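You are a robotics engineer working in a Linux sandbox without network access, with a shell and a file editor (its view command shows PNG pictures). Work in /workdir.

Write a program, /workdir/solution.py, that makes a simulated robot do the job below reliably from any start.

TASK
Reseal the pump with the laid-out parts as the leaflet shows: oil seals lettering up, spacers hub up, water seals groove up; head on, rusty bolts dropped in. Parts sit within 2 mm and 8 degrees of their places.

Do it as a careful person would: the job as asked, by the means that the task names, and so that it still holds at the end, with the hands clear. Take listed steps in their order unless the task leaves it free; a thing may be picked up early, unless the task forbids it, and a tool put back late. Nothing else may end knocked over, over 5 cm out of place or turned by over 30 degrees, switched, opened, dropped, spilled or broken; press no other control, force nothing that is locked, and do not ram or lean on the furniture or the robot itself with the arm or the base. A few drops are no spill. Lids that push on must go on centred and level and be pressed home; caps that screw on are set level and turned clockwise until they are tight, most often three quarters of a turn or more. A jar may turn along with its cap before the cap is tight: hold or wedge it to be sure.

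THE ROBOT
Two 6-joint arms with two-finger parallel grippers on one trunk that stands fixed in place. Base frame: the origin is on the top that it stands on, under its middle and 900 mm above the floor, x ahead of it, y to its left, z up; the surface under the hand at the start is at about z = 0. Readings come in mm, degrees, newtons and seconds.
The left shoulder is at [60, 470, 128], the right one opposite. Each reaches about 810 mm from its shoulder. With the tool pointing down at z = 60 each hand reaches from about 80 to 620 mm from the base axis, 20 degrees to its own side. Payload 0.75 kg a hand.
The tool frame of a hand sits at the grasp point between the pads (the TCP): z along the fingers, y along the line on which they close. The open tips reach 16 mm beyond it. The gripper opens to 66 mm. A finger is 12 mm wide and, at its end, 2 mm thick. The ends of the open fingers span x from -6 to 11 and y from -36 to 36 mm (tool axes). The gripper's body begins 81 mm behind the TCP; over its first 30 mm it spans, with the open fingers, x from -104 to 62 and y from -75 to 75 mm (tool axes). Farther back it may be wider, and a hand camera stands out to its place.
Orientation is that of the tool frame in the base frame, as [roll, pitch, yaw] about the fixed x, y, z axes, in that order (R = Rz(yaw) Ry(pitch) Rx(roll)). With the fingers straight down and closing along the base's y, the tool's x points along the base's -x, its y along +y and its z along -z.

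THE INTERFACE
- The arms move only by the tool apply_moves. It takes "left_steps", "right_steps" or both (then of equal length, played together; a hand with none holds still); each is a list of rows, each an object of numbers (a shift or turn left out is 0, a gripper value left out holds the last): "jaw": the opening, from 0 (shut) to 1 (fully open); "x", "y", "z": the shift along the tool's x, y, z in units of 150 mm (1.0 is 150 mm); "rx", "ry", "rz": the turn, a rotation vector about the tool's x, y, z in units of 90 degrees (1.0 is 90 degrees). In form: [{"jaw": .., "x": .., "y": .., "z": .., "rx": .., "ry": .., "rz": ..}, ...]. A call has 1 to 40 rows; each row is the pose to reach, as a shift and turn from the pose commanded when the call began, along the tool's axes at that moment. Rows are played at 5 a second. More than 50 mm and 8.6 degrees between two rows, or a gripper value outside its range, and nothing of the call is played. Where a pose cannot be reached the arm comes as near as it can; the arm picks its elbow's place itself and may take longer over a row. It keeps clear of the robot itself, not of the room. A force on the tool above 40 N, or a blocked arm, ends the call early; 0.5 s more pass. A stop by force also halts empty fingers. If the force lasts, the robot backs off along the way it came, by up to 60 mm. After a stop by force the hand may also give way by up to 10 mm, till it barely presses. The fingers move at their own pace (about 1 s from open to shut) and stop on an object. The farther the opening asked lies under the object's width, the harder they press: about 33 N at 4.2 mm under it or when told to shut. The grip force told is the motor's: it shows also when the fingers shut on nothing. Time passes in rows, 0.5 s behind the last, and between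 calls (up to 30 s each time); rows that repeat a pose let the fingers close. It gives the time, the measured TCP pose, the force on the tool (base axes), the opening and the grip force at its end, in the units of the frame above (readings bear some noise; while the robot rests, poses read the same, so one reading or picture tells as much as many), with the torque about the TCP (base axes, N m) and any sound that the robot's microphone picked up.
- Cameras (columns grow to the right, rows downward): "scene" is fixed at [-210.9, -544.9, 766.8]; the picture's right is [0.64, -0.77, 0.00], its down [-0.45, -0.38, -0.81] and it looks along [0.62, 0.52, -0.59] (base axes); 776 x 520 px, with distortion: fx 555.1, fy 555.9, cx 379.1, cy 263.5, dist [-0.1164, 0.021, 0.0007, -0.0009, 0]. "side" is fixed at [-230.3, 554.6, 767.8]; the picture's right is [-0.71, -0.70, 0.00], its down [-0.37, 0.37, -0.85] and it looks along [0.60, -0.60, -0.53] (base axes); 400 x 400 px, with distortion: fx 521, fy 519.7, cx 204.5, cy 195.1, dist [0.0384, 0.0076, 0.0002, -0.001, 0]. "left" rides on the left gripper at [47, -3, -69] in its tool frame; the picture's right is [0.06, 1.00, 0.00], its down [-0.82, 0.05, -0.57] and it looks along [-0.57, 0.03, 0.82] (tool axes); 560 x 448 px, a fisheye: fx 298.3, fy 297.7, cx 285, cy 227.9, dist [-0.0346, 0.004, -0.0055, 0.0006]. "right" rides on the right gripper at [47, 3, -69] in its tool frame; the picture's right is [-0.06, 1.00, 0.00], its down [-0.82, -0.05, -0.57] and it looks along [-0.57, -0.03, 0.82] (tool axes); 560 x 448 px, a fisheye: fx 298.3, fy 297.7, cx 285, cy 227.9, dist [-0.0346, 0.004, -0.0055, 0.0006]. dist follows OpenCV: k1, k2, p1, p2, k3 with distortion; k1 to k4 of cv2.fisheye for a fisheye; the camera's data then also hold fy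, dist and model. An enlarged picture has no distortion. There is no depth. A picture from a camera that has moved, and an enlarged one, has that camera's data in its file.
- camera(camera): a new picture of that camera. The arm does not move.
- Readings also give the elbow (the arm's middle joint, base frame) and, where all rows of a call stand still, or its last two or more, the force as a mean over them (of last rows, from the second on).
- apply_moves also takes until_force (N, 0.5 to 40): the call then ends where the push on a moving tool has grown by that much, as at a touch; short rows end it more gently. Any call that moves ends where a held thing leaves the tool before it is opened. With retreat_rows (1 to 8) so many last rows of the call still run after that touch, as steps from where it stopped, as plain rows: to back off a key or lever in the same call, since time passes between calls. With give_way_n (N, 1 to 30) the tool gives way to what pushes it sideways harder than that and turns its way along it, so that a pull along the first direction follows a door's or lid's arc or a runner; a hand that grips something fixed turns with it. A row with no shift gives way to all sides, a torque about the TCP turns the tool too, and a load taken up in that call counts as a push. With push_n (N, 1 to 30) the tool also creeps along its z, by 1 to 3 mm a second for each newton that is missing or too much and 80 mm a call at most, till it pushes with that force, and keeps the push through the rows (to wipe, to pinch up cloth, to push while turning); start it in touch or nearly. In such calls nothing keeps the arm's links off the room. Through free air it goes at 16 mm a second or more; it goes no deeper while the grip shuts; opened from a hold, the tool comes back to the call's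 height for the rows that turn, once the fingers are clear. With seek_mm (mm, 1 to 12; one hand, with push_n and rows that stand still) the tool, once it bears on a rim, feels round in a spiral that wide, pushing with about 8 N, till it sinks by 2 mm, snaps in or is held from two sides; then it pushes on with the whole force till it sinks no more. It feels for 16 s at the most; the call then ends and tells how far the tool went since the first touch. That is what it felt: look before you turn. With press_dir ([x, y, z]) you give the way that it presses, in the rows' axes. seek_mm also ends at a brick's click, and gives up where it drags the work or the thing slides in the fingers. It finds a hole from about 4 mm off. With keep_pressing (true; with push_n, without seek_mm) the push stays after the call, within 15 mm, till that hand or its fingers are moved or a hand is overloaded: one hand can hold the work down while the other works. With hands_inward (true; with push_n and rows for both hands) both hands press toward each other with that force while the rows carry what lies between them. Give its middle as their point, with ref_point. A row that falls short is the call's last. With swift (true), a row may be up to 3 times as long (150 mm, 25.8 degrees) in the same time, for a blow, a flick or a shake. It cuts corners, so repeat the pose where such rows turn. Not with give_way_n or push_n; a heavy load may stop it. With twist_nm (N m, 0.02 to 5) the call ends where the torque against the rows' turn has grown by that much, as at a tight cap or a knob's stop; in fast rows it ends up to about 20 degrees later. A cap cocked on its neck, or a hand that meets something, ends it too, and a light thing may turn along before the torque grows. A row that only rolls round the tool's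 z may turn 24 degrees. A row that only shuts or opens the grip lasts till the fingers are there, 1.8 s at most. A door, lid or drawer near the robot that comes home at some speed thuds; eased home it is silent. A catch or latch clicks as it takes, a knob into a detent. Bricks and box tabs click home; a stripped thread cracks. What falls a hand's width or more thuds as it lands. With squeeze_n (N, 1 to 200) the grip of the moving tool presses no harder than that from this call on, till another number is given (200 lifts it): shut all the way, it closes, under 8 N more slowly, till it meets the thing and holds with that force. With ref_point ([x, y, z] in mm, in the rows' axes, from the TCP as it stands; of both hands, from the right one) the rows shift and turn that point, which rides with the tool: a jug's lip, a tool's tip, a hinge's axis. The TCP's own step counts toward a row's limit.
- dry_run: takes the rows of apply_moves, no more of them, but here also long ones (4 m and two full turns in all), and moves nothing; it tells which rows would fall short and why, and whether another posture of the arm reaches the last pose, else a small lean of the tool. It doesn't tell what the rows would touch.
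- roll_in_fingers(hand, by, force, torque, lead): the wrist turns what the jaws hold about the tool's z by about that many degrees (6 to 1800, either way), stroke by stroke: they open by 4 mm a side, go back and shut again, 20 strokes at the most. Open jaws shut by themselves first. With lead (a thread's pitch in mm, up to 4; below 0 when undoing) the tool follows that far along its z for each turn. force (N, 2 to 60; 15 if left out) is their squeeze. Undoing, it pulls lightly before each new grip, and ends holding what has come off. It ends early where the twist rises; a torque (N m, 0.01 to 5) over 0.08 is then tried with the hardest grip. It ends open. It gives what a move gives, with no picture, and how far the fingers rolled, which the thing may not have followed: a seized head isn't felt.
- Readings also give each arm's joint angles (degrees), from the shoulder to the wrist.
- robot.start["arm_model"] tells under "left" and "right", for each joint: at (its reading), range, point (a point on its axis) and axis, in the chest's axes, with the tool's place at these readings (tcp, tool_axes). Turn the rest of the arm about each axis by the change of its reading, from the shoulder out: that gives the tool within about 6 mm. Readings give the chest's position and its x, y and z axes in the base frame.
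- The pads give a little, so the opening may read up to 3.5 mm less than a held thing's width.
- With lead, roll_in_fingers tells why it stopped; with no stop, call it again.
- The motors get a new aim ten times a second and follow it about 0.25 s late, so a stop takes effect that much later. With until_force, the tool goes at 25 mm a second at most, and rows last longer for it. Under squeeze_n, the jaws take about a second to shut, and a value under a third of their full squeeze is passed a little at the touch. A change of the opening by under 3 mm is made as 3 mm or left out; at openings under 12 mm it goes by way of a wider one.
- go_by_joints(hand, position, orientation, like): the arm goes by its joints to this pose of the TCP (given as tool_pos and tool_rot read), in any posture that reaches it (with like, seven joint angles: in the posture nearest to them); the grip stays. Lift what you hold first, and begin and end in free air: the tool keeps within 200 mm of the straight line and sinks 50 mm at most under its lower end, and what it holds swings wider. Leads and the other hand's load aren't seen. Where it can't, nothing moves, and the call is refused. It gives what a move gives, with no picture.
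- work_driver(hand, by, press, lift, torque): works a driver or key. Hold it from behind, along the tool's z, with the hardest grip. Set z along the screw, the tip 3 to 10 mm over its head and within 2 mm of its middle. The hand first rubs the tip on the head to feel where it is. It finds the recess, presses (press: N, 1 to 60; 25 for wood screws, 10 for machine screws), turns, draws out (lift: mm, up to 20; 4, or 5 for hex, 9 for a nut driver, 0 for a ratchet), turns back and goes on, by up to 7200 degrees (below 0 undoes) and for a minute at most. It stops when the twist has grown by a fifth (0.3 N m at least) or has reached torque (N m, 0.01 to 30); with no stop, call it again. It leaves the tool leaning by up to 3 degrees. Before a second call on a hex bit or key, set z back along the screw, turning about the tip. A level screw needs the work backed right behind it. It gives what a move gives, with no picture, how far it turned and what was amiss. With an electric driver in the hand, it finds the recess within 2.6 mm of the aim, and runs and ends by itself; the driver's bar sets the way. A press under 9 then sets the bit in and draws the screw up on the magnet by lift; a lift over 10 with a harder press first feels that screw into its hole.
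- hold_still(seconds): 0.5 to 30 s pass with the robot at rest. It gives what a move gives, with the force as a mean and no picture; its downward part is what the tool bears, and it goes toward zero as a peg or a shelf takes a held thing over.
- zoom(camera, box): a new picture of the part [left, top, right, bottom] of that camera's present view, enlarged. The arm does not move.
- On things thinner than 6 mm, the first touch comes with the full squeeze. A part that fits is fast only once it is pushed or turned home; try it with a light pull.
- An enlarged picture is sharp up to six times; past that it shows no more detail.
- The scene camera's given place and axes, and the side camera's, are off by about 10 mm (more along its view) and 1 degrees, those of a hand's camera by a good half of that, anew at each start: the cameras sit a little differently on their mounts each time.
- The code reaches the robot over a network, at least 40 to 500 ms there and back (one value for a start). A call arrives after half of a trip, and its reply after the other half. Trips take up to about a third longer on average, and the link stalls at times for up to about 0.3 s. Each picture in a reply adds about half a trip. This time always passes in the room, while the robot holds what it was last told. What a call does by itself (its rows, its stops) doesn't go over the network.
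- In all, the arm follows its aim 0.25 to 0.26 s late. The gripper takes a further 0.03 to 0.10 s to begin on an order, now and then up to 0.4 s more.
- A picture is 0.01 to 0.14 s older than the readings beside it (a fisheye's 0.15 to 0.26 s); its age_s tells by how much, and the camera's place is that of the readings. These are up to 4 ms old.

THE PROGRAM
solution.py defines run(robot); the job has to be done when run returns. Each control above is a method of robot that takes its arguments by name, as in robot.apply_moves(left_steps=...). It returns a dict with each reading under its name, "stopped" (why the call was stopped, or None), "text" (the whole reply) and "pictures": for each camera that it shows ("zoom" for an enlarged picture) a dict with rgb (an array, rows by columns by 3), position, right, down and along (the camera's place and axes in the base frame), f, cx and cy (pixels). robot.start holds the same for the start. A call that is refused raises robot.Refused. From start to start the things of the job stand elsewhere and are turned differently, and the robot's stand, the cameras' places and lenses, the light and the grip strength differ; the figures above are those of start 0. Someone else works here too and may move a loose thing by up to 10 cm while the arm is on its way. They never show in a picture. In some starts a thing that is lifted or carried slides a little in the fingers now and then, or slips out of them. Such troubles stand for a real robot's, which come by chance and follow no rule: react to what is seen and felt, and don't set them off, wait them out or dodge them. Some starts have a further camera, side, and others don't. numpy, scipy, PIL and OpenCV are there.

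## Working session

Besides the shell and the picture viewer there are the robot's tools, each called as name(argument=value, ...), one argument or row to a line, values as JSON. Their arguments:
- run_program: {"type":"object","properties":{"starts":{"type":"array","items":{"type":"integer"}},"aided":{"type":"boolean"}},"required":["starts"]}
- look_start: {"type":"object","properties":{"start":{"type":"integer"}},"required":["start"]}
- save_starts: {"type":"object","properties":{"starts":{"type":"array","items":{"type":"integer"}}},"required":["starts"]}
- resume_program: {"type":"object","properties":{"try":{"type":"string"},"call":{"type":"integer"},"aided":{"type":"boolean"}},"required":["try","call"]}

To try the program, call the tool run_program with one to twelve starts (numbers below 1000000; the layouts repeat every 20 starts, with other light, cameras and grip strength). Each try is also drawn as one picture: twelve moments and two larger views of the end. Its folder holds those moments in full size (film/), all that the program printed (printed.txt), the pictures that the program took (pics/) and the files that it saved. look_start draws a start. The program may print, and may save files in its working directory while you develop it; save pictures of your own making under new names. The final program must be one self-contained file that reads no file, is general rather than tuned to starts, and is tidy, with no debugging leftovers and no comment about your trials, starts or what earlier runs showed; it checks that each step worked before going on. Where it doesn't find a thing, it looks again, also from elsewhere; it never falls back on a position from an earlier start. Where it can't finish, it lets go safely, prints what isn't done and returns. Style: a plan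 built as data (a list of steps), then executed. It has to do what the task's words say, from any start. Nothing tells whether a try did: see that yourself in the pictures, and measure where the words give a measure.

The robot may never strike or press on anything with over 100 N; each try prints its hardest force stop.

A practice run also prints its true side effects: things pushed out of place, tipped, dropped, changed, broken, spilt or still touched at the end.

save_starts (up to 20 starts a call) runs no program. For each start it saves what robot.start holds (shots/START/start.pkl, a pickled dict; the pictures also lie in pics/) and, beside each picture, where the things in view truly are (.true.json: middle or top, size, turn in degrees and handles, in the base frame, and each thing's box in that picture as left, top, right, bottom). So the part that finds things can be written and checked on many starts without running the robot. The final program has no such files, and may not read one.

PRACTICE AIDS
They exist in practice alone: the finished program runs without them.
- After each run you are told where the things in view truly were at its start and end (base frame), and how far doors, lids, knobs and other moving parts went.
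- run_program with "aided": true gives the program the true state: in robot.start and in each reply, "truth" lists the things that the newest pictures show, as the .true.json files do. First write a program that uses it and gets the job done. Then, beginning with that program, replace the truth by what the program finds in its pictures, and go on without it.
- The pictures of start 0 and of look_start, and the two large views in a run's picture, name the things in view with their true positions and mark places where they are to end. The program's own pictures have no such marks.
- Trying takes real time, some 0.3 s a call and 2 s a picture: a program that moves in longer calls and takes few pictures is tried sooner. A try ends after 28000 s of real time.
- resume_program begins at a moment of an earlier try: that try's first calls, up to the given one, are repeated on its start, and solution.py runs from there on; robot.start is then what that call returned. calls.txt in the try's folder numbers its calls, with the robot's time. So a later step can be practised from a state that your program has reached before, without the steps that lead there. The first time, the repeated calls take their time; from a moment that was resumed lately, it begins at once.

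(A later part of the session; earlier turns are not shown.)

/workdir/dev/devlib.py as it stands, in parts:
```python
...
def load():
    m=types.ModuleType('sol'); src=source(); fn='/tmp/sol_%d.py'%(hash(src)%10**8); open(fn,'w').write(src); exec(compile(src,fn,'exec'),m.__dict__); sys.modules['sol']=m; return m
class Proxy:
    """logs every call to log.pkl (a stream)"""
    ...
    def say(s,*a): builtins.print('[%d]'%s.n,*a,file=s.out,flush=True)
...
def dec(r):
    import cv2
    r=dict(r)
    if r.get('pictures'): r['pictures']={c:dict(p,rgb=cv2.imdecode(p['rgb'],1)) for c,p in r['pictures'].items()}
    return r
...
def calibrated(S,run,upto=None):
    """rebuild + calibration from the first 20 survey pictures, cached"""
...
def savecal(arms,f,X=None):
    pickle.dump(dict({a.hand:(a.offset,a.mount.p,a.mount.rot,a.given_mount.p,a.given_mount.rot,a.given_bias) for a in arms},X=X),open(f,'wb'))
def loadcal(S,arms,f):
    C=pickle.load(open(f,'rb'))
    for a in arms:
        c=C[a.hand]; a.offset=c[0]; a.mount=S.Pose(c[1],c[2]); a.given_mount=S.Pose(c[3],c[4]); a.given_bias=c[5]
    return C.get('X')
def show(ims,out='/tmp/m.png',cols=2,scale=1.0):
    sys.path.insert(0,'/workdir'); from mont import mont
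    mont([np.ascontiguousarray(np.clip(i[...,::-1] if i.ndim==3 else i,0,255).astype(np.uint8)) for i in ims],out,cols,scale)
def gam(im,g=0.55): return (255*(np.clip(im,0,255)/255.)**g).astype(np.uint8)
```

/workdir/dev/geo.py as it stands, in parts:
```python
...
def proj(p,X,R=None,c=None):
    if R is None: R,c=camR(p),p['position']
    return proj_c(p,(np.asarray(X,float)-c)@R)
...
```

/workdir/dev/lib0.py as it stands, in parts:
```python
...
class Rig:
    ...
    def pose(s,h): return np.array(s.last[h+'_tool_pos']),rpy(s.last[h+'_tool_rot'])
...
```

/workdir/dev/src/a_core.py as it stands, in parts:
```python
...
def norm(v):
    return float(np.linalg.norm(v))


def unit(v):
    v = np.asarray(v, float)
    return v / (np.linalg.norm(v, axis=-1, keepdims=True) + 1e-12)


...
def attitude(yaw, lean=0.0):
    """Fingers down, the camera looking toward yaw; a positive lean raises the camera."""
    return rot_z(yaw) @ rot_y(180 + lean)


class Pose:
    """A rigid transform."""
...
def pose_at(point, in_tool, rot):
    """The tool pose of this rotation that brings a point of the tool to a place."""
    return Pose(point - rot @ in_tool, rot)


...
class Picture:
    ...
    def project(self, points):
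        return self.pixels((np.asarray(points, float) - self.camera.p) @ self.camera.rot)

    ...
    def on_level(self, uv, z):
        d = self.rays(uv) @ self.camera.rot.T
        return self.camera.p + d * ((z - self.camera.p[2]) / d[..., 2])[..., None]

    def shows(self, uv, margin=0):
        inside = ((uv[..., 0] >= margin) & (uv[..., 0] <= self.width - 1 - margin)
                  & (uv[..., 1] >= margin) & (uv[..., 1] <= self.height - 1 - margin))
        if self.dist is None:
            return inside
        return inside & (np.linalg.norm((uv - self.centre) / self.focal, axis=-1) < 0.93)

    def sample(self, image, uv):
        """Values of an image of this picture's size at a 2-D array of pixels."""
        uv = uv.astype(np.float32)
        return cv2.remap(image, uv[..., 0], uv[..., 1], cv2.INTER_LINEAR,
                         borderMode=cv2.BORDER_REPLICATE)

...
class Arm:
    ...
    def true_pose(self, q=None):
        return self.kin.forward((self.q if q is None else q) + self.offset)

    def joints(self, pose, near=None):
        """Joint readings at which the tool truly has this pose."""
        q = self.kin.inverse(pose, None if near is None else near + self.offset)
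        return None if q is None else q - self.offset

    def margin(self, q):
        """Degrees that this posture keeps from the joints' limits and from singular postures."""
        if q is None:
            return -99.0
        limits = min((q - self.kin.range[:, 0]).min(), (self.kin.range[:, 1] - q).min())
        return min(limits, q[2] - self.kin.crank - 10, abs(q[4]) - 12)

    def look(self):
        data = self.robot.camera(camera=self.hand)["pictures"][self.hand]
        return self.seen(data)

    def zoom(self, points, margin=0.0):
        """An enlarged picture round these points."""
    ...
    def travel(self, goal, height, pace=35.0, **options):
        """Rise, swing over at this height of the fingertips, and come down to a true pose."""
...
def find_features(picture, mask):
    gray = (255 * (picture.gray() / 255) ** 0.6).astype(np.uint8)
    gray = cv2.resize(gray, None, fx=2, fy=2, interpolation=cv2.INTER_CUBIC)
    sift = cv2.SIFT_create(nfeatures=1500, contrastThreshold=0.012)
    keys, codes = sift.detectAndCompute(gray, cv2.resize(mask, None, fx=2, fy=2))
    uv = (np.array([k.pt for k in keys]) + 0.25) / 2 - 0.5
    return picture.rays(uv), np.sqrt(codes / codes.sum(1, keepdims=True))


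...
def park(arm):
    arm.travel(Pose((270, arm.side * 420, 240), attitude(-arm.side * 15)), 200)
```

View /tmp/m.png

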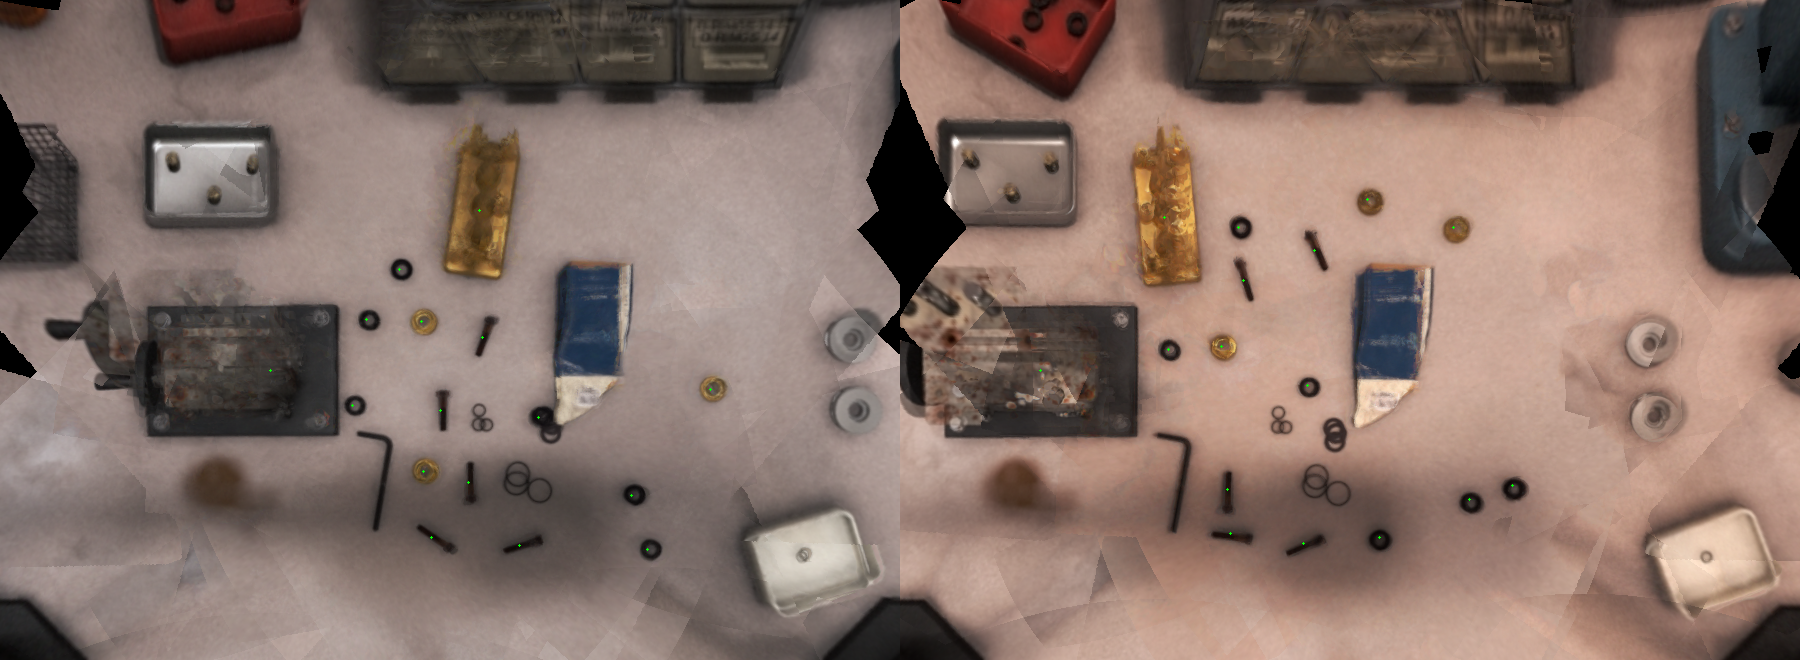

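```bash
cd /workdir; cat > /tmp/a.py <<'E'
import sys; sys.path.insert(0,'/workdir/dev')
from devlib import *; import cv2
S=load(); out=[]
for st,h in ((0,'left'),(8,'right')):
    L,arms,P=calibrated(S,f'006_start{st}')
    Z=[p for p in P if p.arm is arms[h] and p.dist is None]
    for p in Z:
        im=gam(p.rgb,0.45).copy(); print(p.jaw,p.focal)
        for s in (1,-1):
            for x in (-6,0,6):
                for z in (16,0):
                    u=p.project(p.tool([x,s*p.jaw/2,z])); cv2.circle(im,tuple(np.int32(u.round()).tolist()),2,(0,255,0) if x==0 else (255,0,0),-1)
        out.append(im)
show(out,cols=3)
E
python3 /tmp/a.py 2>&1 | grep -v -i warn
```

```text
66.0 [510.7 510.7]
40.0 [790.7 790.7]
20.1 [1248. 1248.]
66.0 [518.8 518.8]
40.0 [798.3 798.3]
20.0 [1250.5 1250.5]
```

View /tmp/m.png

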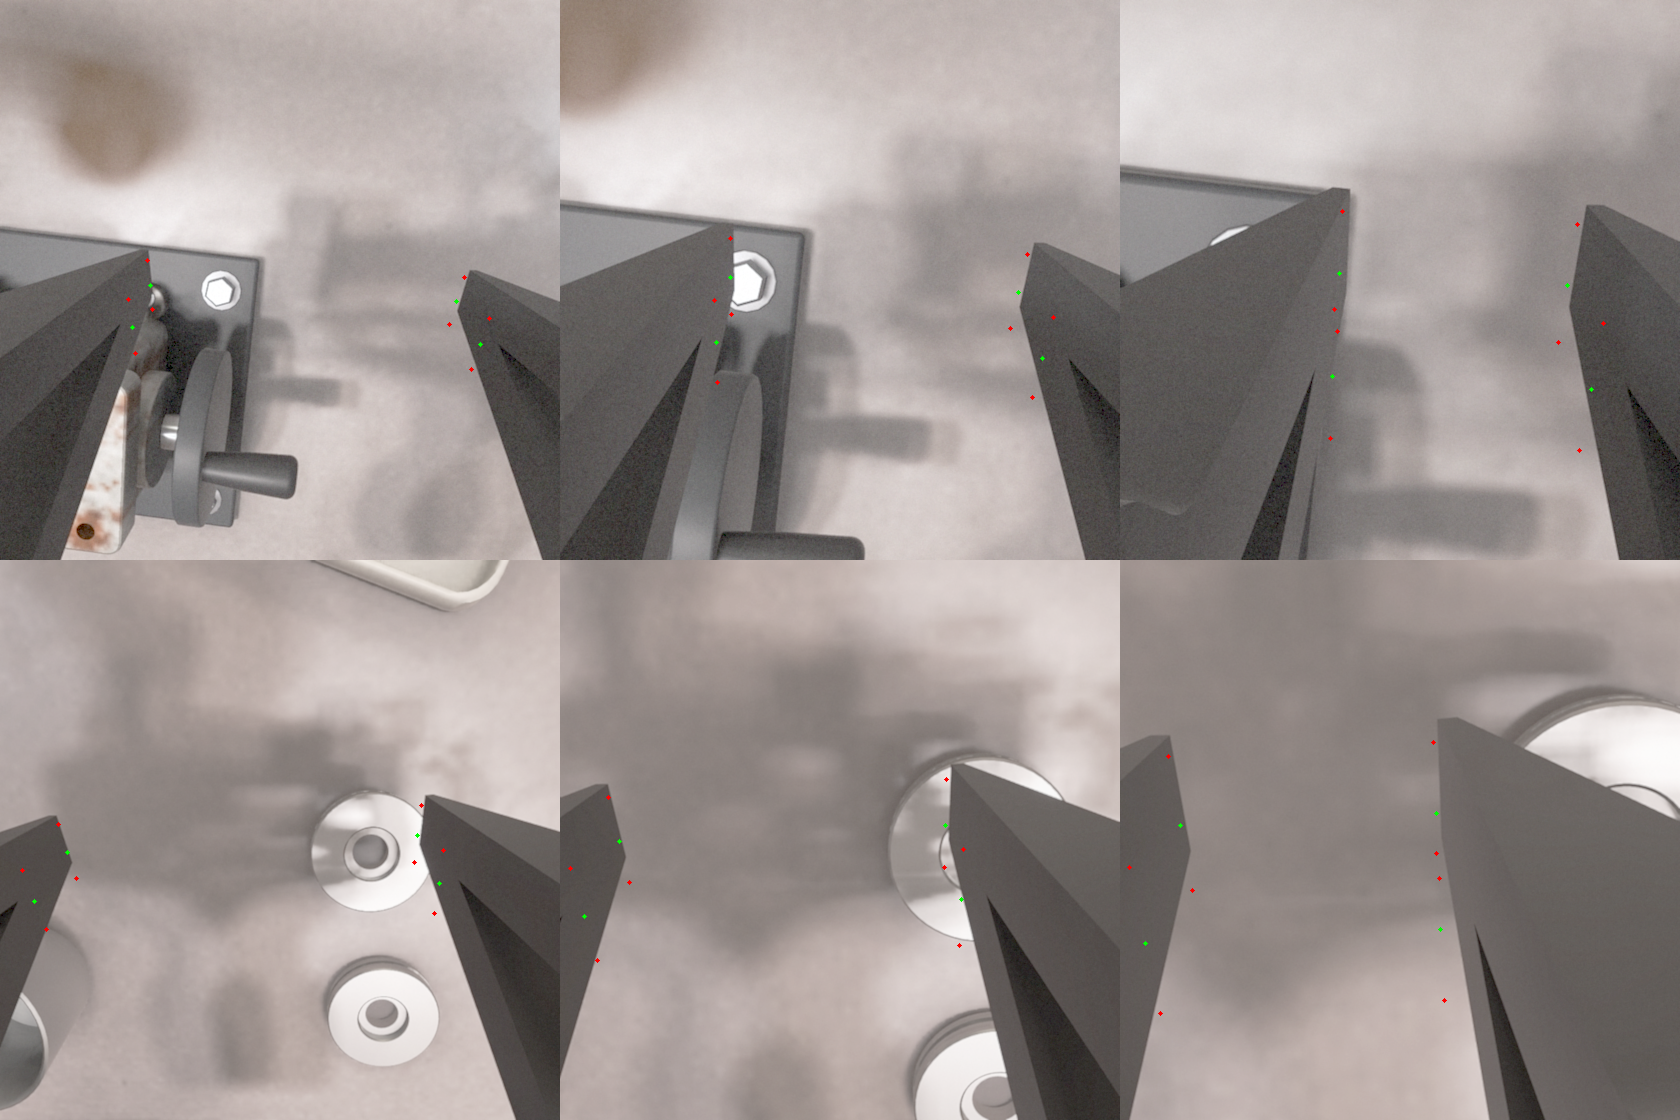

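```bash
cd /workdir; cat > solution.py <<'E'
import sys; sys.path.insert(0,'/workdir/dev')
from devlib import *
S=load()
def run(robot):
    r=Proxy(robot); arms=[S.Arm(r,h) for h in S.HANDS]; L,R=arms
    loadcal(S,arms,'/workdir/runs/006_start0/cal.pkl'); savecal(arms,'cal.pkl')
    def view(a,p,yaw,lean,back,m,h=70,extra=()):
        p=np.array(p,float); rot=S.attitude(yaw,lean)
        d=S.unit(S.vec(2.8,0,16)-a.mount.p); pose=S.pose_at(p,S.vec(2.8,0,16)+d*back,rot)
        r.say(a.hand,p,yaw,lean,'margin',a.margin(a.joints(pose)),'tip',pose(S.TIP))
        if a.margin(a.joints(pose))<0: return
        a.travel(pose,h); a.zoom([p],m)
        for e,mm in extra: a.zoom([e],mm)
    S.park(L)
    view(R,(371,-260,4),30,0,25,18); view(R,(371,-260,4),30,-35,40,18,30)
    view(R,(265,-181,3),30,0,25,15); view(R,(265,-181,3),30,-35,40,15,30)
    view(R,(211,-197,3),30,0,25,15); view(R,(211,-197,3),30,-35,40,15,30)
    view(R,(343,-88,3),30,0,25,25)
    view(R,(550,-29,24),45,-25,90,75,90); view(R,(550,-29,24),80,-30,90,75,90);view(R,(550,-29,24),0,-20,110,75,90)
    S.park(R)
    view(L,(439,29,4),-45,0,25,18,130); view(L,(439,29,4),-45,-35,40,18,30)
    view(L,(350,10,4),-90,0,25,25); view(L,(350,10,4),-90,-35,40,25,30)
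    view(L,(390,210,85),-90,0,60,70,130); view(L,(390,210,85),0,25,70,70,130)
    view(L,(390,180,88),-90,0,25,20,120); view(L,(390,210,88),0,-35,50,42,120,[((390,180,85),14)])
    L.travel(S.Pose((330,60,160),S.attitude(-40,0)),160)
    t=L.true_pose()
    for cam in ('scene','side'):
        from geo import proj
        p=robot.start['pictures'][cam]; u=proj(p,t([-20,0,-70])); h=110*p['f']/np.linalg.norm(p['position']-t.p)*1.2
        r.zoom(camera=cam,box=[int(u[0]-h),int(u[1]-h),int(u[0]+h),int(u[1]+h)])
    R.travel(S.Pose((230,-110,200),S.attitude(50,-55)),200); R.look()
    L.travel(S.Pose((330,60,160),S.attitude(-130,0)),160); R.look()
E
```

```text
(no output)
```

run_program(
  starts=[0],
)

```text
start 0: the program ran to its end; ended at 96 s after 44 calls; force stops 0; side effects: none; picture: runs/007_start0/film.png
truly, at the start (base frame, mm): oil seal middle [211.0, -197.0, 2.0], turned 63.0 degrees; oil seal middle [441.0, 84.0, 2.0], turned 178.0 degrees; oil seal middle [355.0, 98.0, 2.0], turned 126.0 degrees; clean brass spacer middle [289.0, 27.0, 4.0], turned -12.0 degrees; clean brass spacer middle [439.0, 29.0, 4.0], turned 81.0 degrees; scuffed brass spacer middle [371.0, -260.0, 4.0], turned -100.0 degrees; water seal middle [343.0, -88.0, 4.0], turned -48.0 degrees; water seal middle [491.0, 51.0, 3.0], turned 167.0 degrees; water seal middle [265.0, -181.0, 3.0], turned -9.0 degrees; brass pump head middle [550.0, -29.0, 24.0], turned -9.0 degrees; rusty bolt middle [423.0, -32.0, 4.0], turned -19.0 degrees; rusty bolt middle [350.0, 10.0, 4.0], turned 0.0 degrees; rusty bolt middle [278.0, -18.0, 4.0], turned -179.0 degrees; rusty bolt middle [223.0, 19.0, 4.0], turned -124.0 degrees; rusty bolt middle [215.0, -69.0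, 4.0], turned -72.0 degrees; right pump plunger middle [390.0, 180.0, 84.0], slid to -3.5 (shut -4.0, open 4.0)
truly, at the end (base frame, mm): oil seal middle [211.0, -197.0, 2.0], turned 63.0 degrees; oil seal middle [441.0, 84.0, 2.0], turned 178.0 degrees; oil seal middle [355.0, 98.0, 2.0], turned 126.0 degrees; clean brass spacer middle [289.0, 27.0, 4.0], turned -12.0 degrees; clean brass spacer middle [439.0, 29.0, 4.0], turned 81.0 degrees; scuffed brass spacer middle [371.0, -260.0, 4.0], turned -100.0 degrees; water seal middle [343.0, -88.0, 4.0], turned -48.0 degrees; water seal middle [491.0, 51.0, 3.0], turned 167.0 degrees; water seal middle [265.0, -181.0, 3.0], turned -9.0 degrees; brass pump head middle [550.0, -29.0, 24.0], turned -9.0 degrees; rusty bolt middle [423.0, -32.0, 4.0], turned -19.0 degrees; rusty bolt middle [350.0, 10.0, 4.0], turned 0.0 degrees; rusty bolt middle [278.0, -18.0, 4.0], turned -179.0 degrees; rusty bolt middle [223.0, 19.0, 4.0], turned -124.0 degrees; rusty bolt middle [215.0, -69.0, 4.0], turned -72.0 degrees; right pump plunger middle [390.0, 180.0, 84.0], slid to -3.5 (shut -4.0, open 4.0)
truly, parts that move: right pump plunger slides from -4 (shut) to 4 (open) mm: -3.5 at the start, -3.5 to -3.5 on the way, -3.5 at the end; torn carton flap turns from 0 (shut) to 120 (open) degrees: -0 at the start, -0 to -0 on the way, -0 at the end; left pump plunger slides from -4 (shut) to 4 (open) mm: -0 at the start, -0 to -0 on the way, -0 at the end; middle pump plunger slides from -4 (shut) to 4 (open) mm: 3.5 at the start, 3.5 to 3.5 on the way, 3.5 at the end
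```

```bash
cd /workdir; cat runs/007_start0/out.txt; cat > /tmp/a.py <<'E'
import sys; sys.path.insert(0,'/workdir/dev')
from devlib import *; import cv2
S=load(); L,arms,P=calibrated(S,'007_start0')
print([p.n for p in P])
show([gam(p.rgb,0.6) for p in P[:12]],cols=4,scale=0.85)
show([gam(p.rgb,0.6) for p in P[12:]]+[gam(dec(r)['pictures']['zoom']['rgb'],0.5)[:,108:668] if k['camera']=='scene' else gam(dec(r)['pictures']['zoom']['rgb'],0.5) for n,k,r in L if n=='zoom' and k['camera'] in('scene','side')],'/tmp/m2.png',cols=4,scale=0.85)
E
python3 /tmp/a.py
```

```text
[1] right [ 371. -260.    4.] 30 0 margin 44.34367438922587 tip [ 363.99 -263.78   26.56]
[3] right [ 371. -260.    4.] 30 -35 margin -5.290698703835659 tip [ 342.65 -275.94   25.3 ]
[3] right [ 265. -181.    3.] 30 0 margin 42.728265705076026 tip [ 257.99 -184.78   25.56]
[5] right [ 265. -181.    3.] 30 -35 margin 13.654983169480612 tip [ 236.65 -196.94   24.3 ]
[7] right [ 211. -197.    3.] 30 0 margin 40.31723180128844 tip [ 203.99 -200.78   25.56]
[9] right [ 211. -197.    3.] 30 -35 margin 21.099206898810365 tip [ 182.65 -212.94   24.3 ]
[11] right [343. -88.   3.] 30 0 margin 42.02624254947299 tip [335.99 -91.78  25.56]
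[13] right [550. -29.  24.] 45 -25 margin 38.09907709428563 tip [502.09 -75.71  82.43]
[15] right [550. -29.  24.] 80 -30 margin 31.3304252124123 tip [536.71 -99.51  76.37]
[17] right [550. -29.  24.] 0 -20 margin 20.13241707727203 tip [474.18 -27.97 102.05]
[20] left [439.  29.   4.] -45 0 margin 17.556976172882884 tip [431.24  34.02  25.94]
[22] left [439.  29.   4.] -45 -35 margin 8.597204997026957 tip [413.23  50.39  23.5 ]
[24] left [350.  10.   4.] -90 0 margin 28.128406702110198 tip [348.06  19.03  25.94]
[26] left [350.  10.   4.] -90 -35 margin 23.419367714884487 tip [346.9   43.35  23.5 ]
[28] left [390. 210.  85.] -90 0 margin 47.10994940976599 tip [385.35 235.6  137.65]
[30] left [390. 210.  85.] 0 25 margin 16.881592978618087 tip [388.46 204.57 153.49]
[32] left [390. 180.  88.] -90 0 margin 49.59073992368454 tip [388.06 189.03 109.94]
[34] left [390. 210.  88.] 0 -35 margin 37.80895765506409 tip [347.74 206.12 111.97]
[3, 5, 7, 9, 11, 13, 15, 17, 19, 22, 24, 26, 28, 30, 32, 34, 36, 37, 42, 44]
```

View /tmp/m.png

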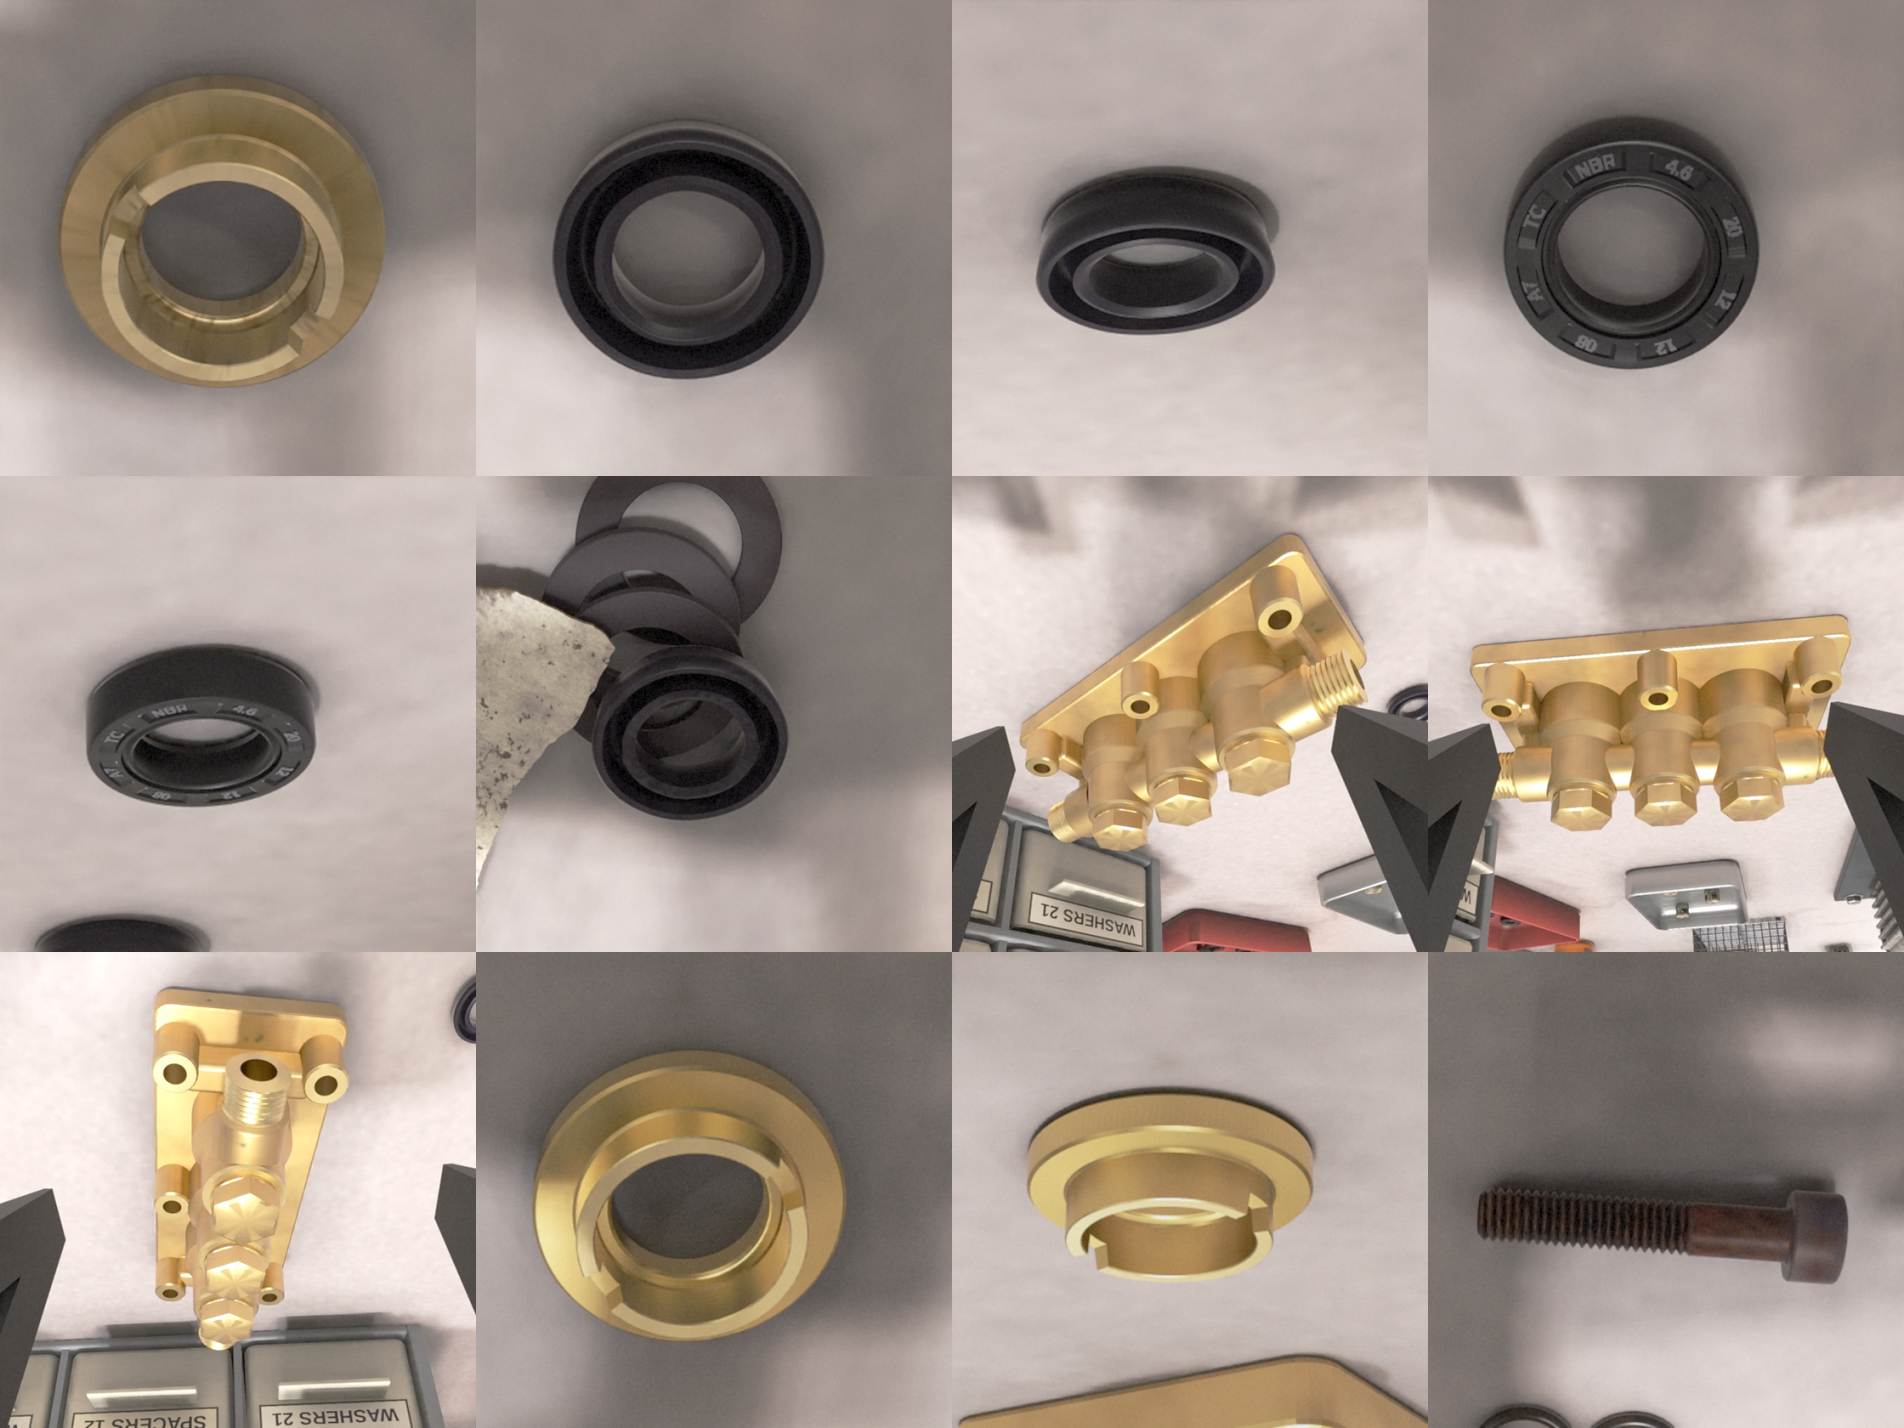

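View /tmp/m2.png

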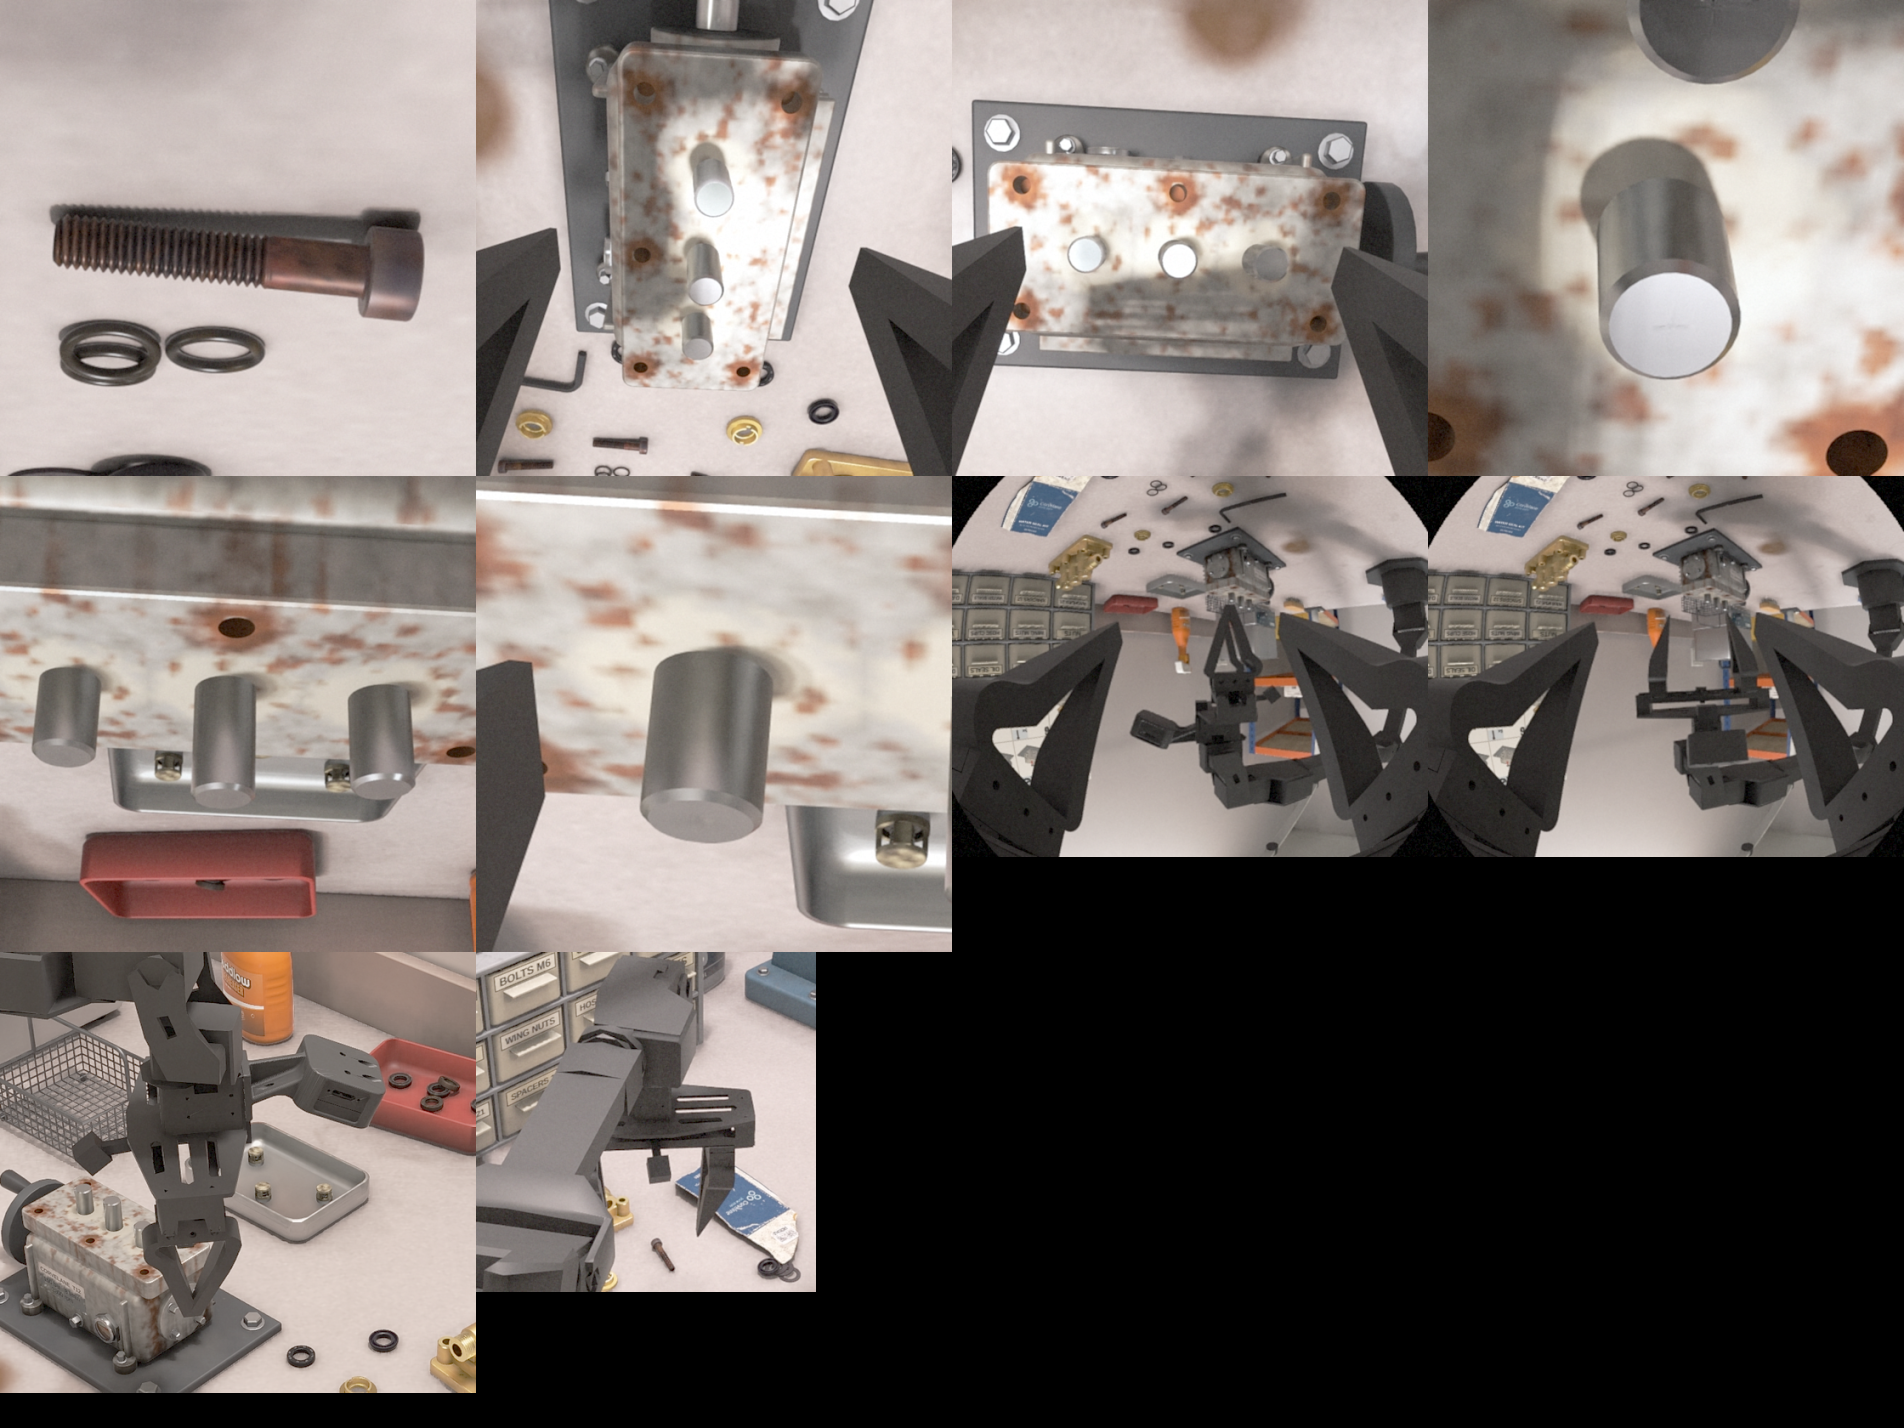

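```bash
cd /workdir; cat > dev/src/b_edges.py <<'E'
# ---------------------------------------------------------------- fitting outlines to pictures

class Outline:
    """Points of a thing's edges, with tangents, outward directions and expected contrast.

    contrast is 1 where the inside is darker, -1 where it is lighter, 0 where either may be.
    """

    def __init__(self, points, tangents, outward, visible=True, contrast=0, group=0):
        count = len(points)
        self.points = np.asarray(points, float)
        self.tangents = np.broadcast_to(tangents, (count, 3))
        self.outward = np.broadcast_to(outward, (count, 3))
        self.visible = np.broadcast_to(visible, count)
        self.contrast = np.broadcast_to(contrast, count)
        self.group = np.broadcast_to(group, count)

    @staticmethod
    def join(parts, pose=None):
        whole = Outline(*(np.concatenate([getattr(p, name) for p in parts]) for name in (
            "points", "tangents", "outward", "visible", "contrast", "group")))
        if pose is not None:
            whole.points = pose(whole.points)
            whole.tangents, whole.outward = whole.tangents @ pose.rot.T, whole.outward @ pose.rot.T
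        return whole

    def in_picture(self, picture):
        """Pixels of the points and the outward normals there."""
        uv = picture.project(self.points)
        along = unit(picture.project(self.points + 0.1 * self.tangents) - uv)
        normal = along[:, ::-1] * [1, -1]
        out = picture.project(self.points + 0.1 * self.outward) - uv
        return uv, normal * np.where(np.sum(normal * out, 1) < 0, -1, 1)[:, None]


def spokes(count):
    angle = np.arange(count) * 2 * math.pi / count
    return np.c_[np.cos(angle), np.sin(angle), np.zeros(count)]


def circle(centre, radius, count, hole=False, **options):
    """A level circle; for a hole, its outside is toward the centre."""
    out = spokes(count)
    return Outline(centre + radius * out, out[:, [1, 0, 2]] * [-1, 1, 0], -out if hole else out, **options)


def segment(a, b, outward, count, **options):
    a, b = np.asarray(a, float), np.asarray(b, float)
    return Outline(a + ((np.arange(count) + 0.5) / count)[:, None] * (b - a), unit(b - a), outward, **options)


def at_level(points, eye, z):
    """Where the lines of sight to these points cross a level."""
    return eye + (points - eye) * ((z - eye[2]) / (points[..., 2] - eye[2]))[..., None]


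def edge_channels(picture):
    """Brightness on a scale that evens out shade, and yellowness."""
    if not hasattr(picture, "channels"):
        rgb = cv2.GaussianBlur(picture.rgb.astype(np.float32), (0, 0), 0.8)
        green, blue = rgb[..., 1], rgb[..., 2]
        picture.channels = np.dstack([rgb.mean(2), (green - blue) / (green + blue + 25)])
    return picture.channels


def edge_profiles(picture, outline, reach, yellow):
    """How well an edge fits at each whole offset along each point's normal."""
    uv, normal = outline.in_picture(picture)
    offsets = np.arange(-reach - 3, reach + 4)
    tangent = normal[:, ::-1] * [1, -1]
    grid = uv[:, None] + offsets[:, None] * normal[:, None]
    values = np.mean([picture.sample(edge_channels(picture), grid + k * tangent[:, None])
                      for k in (-3, -1.5, 0, 1.5, 3)], 0)
    slope = values[:, 3:-1] - values[:, 1:-3] + 0.5 * (values[:, 4:] - values[:, :-4])
    level = ndimage.maximum_filter1d(values[..., 0], 15, axis=1)[:, 2:-2] + 12
    light = slope[..., 0] / level
    contrast = outline.contrast[:, None]
    strength = np.where(contrast == 0, np.abs(light), light * contrast)
    if yellow:
        strength = np.hypot(np.maximum(strength, 0), yellow * slope[..., 1])
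    return uv, normal, strength, outline.visible & picture.shows(uv, 5)


def edge_points(picture, outline, reach, yellow, least):
    """The picture's edges nearest to an outline: pixels, normals and weights."""
    uv, normal, strength, usable = edge_profiles(picture, outline, reach, yellow)
    inner = strength[:, 1:-1]
    peak = (inner >= strength[:, :-2]) & (inner > strength[:, 2:]) & (inner > least)
    offsets = np.arange(-reach, reach + 1)
    merit = peak * np.sqrt(np.abs(inner)) * np.exp(-0.5 * (offsets / (0.7 * reach)) ** 2)
    rows, best = np.arange(len(uv)), merit.argmax(1)
    a, b, c = (strength[rows, best + k] for k in range(3))
    offset = offsets[best] + np.clip(0.5 * (a - c) / np.minimum(a - 2 * b + c, -1e-9), -0.5, 0.5)
    weight = usable * peak[rows, best] * np.minimum(1, np.abs(b) / (3 * least))
    return uv + offset[:, None] * normal, normal, weight, usable


class Fit:
    """Parameters that lay an outline on the pictures' edges, and the share of it found there."""

    def __init__(self, pictures, model, start, spread, reaches=(10, 6, 4, 3), yellow=0.0, least=0.05,
                 prior=None):
        x, spread = np.array(start, float), np.array(spread, float)
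        prior = x.copy() if prior is None else np.array(prior, float)
        for reach in reaches:
            outlines = [model(x, p) for p in pictures]
            found = [edge_points(p, o, reach, yellow, least) for p, o in zip(pictures, outlines)]
            target, normal, weight, usable = (np.concatenate(v) for v in zip(*found))

            def misses(values):
                uv = np.concatenate([p.project(model(values, p).points) for p in pictures])
                return np.sum((uv - target) * normal, 1)

            base, origin = misses(x), x.copy()
            slopes = np.array([np.clip((misses(x + 0.01 * d) - base) * 100, -60, 60)
                               for d in np.eye(len(x))]).T
            for scale in np.geomspace(reach / 2, max(0.6, reach / 6), 6):
                miss = base + slopes @ (x - origin)
                w = weight / (1 + (miss / scale) ** 2) ** 2 / 4
                information = slopes.T @ (w[:, None] * slopes) + np.diag(spread ** -2)
                x = x - np.linalg.solve(information, slopes.T @ (w * miss) + (x - prior) / spread ** 2)
        self.x, self.miss = x, base + slopes @ (x - origin)
        self.hit, self.usable = weight * (np.abs(self.miss) < 1.5), usable
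        self.group = np.concatenate([o.group for o in outlines])
        self.deviation = np.sqrt(np.diag(np.linalg.inv(information)))
        self.share = self.hit.sum() / max(usable.sum(), 10)

    def share_of(self, group):
        mine = self.group == group
        return self.hit[mine].sum() / max(self.usable[mine].sum(), 3)


def gradients(picture, step):
    """Shade-free brightness and yellowness gradients of the picture shrunk by a whole factor."""
    cache = picture.__dict__.setdefault("gradients", {})
    if step not in cache:
        small = cv2.GaussianBlur(edge_channels(picture), (0, 0), 0.6 * step)[::step, ::step].copy()
        small[..., 0] = np.log(small[..., 0] + 12)
        cache[step] = [cv2.Sobel(small, cv2.CV_32F, 1 - k, k) / 4 for k in (0, 1)]
    return cache[step]


def shift_scores(picture, outline, reach, step, yellow=0.0, cap=0.15):
    """How well an outline fits when shifted over a square of pixels; also the shifts."""
    uv, normal = outline.in_picture(picture)
    count = math.ceil(reach / step)
    border = 2 * count + 1
    gx, gy = (np.pad(g, ((border, border), (border, border), (0, 0))) for g in gradients(picture, step))
    total = np.zeros((2 * count + 1, 2 * count + 1), np.float32)
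    used = np.flatnonzero(outline.visible & picture.shows(uv, -reach))
    for k in used:
        u, v = np.round(uv[k] / step).astype(int) + border
        window = np.s_[v - count:v + count + 1, u - count:u + count + 1]
        (nx, ny), contrast = normal[k], outline.contrast[k]
        across = nx * gx[window] + ny * gy[window]
        along = np.abs(nx * gy[window] - ny * gx[window])
        value = (across[..., 0] * contrast if contrast else np.abs(across[..., 0])) - along[..., 0]
        if yellow:
            value = value + yellow * (np.abs(across[..., 1]) - along[..., 1])
        total += np.clip(value / cap, -0.5, 1)
    return total / max(len(used), 10), np.arange(-count, count + 1) * step


def best_shift(picture, outline, anchor, reach, step, **options):
    """The level shift (mm) that best lays an outline on the picture, and its score."""
    scale = picture.focal[0] / norm(anchor - picture.camera.p)
    scores, shifts = shift_scores(picture, outline, reach * scale, step, **options)
    row, column = np.unravel_index(scores.argmax(), scores.shape)
    moved = picture.on_level(picture.project(anchor) + [shifts[column], shifts[row]], anchor[2])
    return moved - anchor, float(scores.max())
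E
cat >> dev/devlib.py <<'E'
def draw(p,outs,g=0.55,im=None,col=(0,255,0),sc=1):
    import cv2
    if im is None:
        im=gam(p.rgb,g).copy()
        if sc!=1: im=cv2.resize(im,None,fx=sc,fy=sc,interpolation=cv2.INTER_CUBIC)
    for o in (outs if isinstance(outs,list) else [outs]):
        for u,v in zip(p.project(o.points),o.visible):
            if v and np.abs(u).max()<3000: cv2.circle(im,tuple(np.int32(((u+0.5)*sc-0.5)*8).tolist()),8,col,-1,cv2.LINE_AA,3)
    return im
E
cat > /tmp/a.py <<'E'
import sys; sys.path.insert(0,'/workdir/dev')
from devlib import *; import cv2
S=load(); L,arms,P=calibrated(S,'007_start0'); P={p.n:p for p in P}; V=S.vec
def facing(c,eye,n): return S.spokes(n)@(eye-c)
out=[]
def run(ns,model,x0,sp,names,**k):
    ps=[P[n] for n in ns]; sh={}
    x0=np.array(x0,float)
    for p in ps: sh[p.n]=S.best_shift(p,model(x0,p),x0[:3],4,3,yellow=k.get('yellow',0))[0]
    x0[:3]+=np.mean(list(sh.values()),0)
    def m(x,p):
        y=x.copy(); i=ns.index(p.n)
        if i: y[:3]+=x[len(x0)+3*i-3:len(x0)+3*i]
        return model(y,p)
    e=3*len(ns)-3
    f=S.Fit(ps,m,np.r_[x0,np.zeros(e)],np.r_[sp,[0.3]*e],reaches=(14,10,8,6,4,3,3),**k)
    print(names,f.x,'share',round(f.share,2),[round(f.share_of(g),2) for g in np.unique(f.group)]); out.extend(draw(p,m(f.x,p)) for p in ps)
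def seal(x,p):
    c=x[:3]; ro,ri,h,rb=x[3:7]; eye=p.camera.p; n=72; fa=facing(c,eye,n)
    inner=S.circle(c,ri,n); 
    return S.Outline.join([S.circle(c+[0,0,h],ro,n,visible=fa<8,contrast=1),S.circle(c,rb,n,visible=fa>14,contrast=1,group=1),
       S.circle(c+[0,0,h],ri,n,True,visible=np.linalg.norm(S.at_level(S.circle(c+[0,0,h],ri,n).points,eye,c[2])-c,axis=1)<ri-.2,contrast=1,group=2),
       S.circle(c,x[7],n,True,visible=np.linalg.norm(S.at_level(inner.points,eye,c[2]+h)-c-[0,0,h],axis=1)<ri-.2,contrast=1,group=3)])
run([5,7],seal,[265,-181,0,10.4,6.2,5.2,10.2,6.2],[3,3,1,1,1,1,1,1],'water ro ri h rb rib')
run([9,11],seal,[211,-197,0,10,6.2,4.6,10,6.2],[3,3,1,1,1,1,1,1],'oil')
def spacer(x,p):
    c=x[:3]; rf,hf,rh,h,rhi,ri=x[3:9]; eye=p.camera.p; n=72; fa=facing(c,eye,n)
    return S.Outline.join([S.circle(c+[0,0,hf],rf,n,visible=(fa<8)&((fa>-30)|(p.n!=24))),S.circle(c,rf,n,visible=fa>14,group=1),S.circle(c+[0,0,h],rh,n,group=2),S.circle(c+[0,0,h],rhi,n,group=3),
       S.circle(c,ri,n,True,visible=(fa<-10)&(p.n!=24),group=4)])
run([22,24],spacer,[439,29,0,13,3,9,8.5,7.5,6.5],[3,3,1,1,1,1,1,1,1],'spacer rf hf rh h rhi ri',yellow=1)
def plunger(x,p):
    c=x[:3]; rt,r,ch,zb=x[3:7]; eye=p.camera.p; n=60; fa=facing(c,eye,n)
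    return S.Outline.join([S.circle(c,rt,n),S.circle(c-[0,0,ch],r,n,visible=fa>0,group=1),S.circle(V(c[0],c[1],zb),r,n,visible=fa>12,group=2)])
run([34,37],plunger,[390,180,90,5.2,6,0.8,76],[3,3,2,1,1,1,3],'plunger rt r ch zb')
show(out,cols=4,scale=0.85)
E
python3 /tmp/a.py
```

```text
water ro ri h rb rib [ 266.81 -182.74    0.06   10.18    6.46    5.26   10.28    6.49    0.09   -0.18    0.02] share 0.69 [np.float64(0.63), np.float64(0.61), np.float64(0.7), np.float64(0.86)]
oil [ 211.71 -199.43    0.95    9.81    5.95    4.63    9.77    6.28    0.38   -0.51    0.11] share 0.72 [np.float64(0.68), np.float64(0.78), np.float64(1.0), np.float64(0.45)]
spacer rf hf rh h rhi ri [439.52  26.11  -0.54  12.9    2.81   9.17   8.06   7.92   6.34   0.16   0.24  -0.05] share 0.81 [np.float64(0.78), np.float64(0.97), np.float64(0.76), np.float64(0.78), np.float64(0.91)]
plunger rt r ch zb [395.55 175.92  90.04   4.66   6.04   0.78  75.77  -0.01   0.04  -0.02] share 0.12 [np.float64(0.1), np.float64(0.12), np.float64(0.16)]
```

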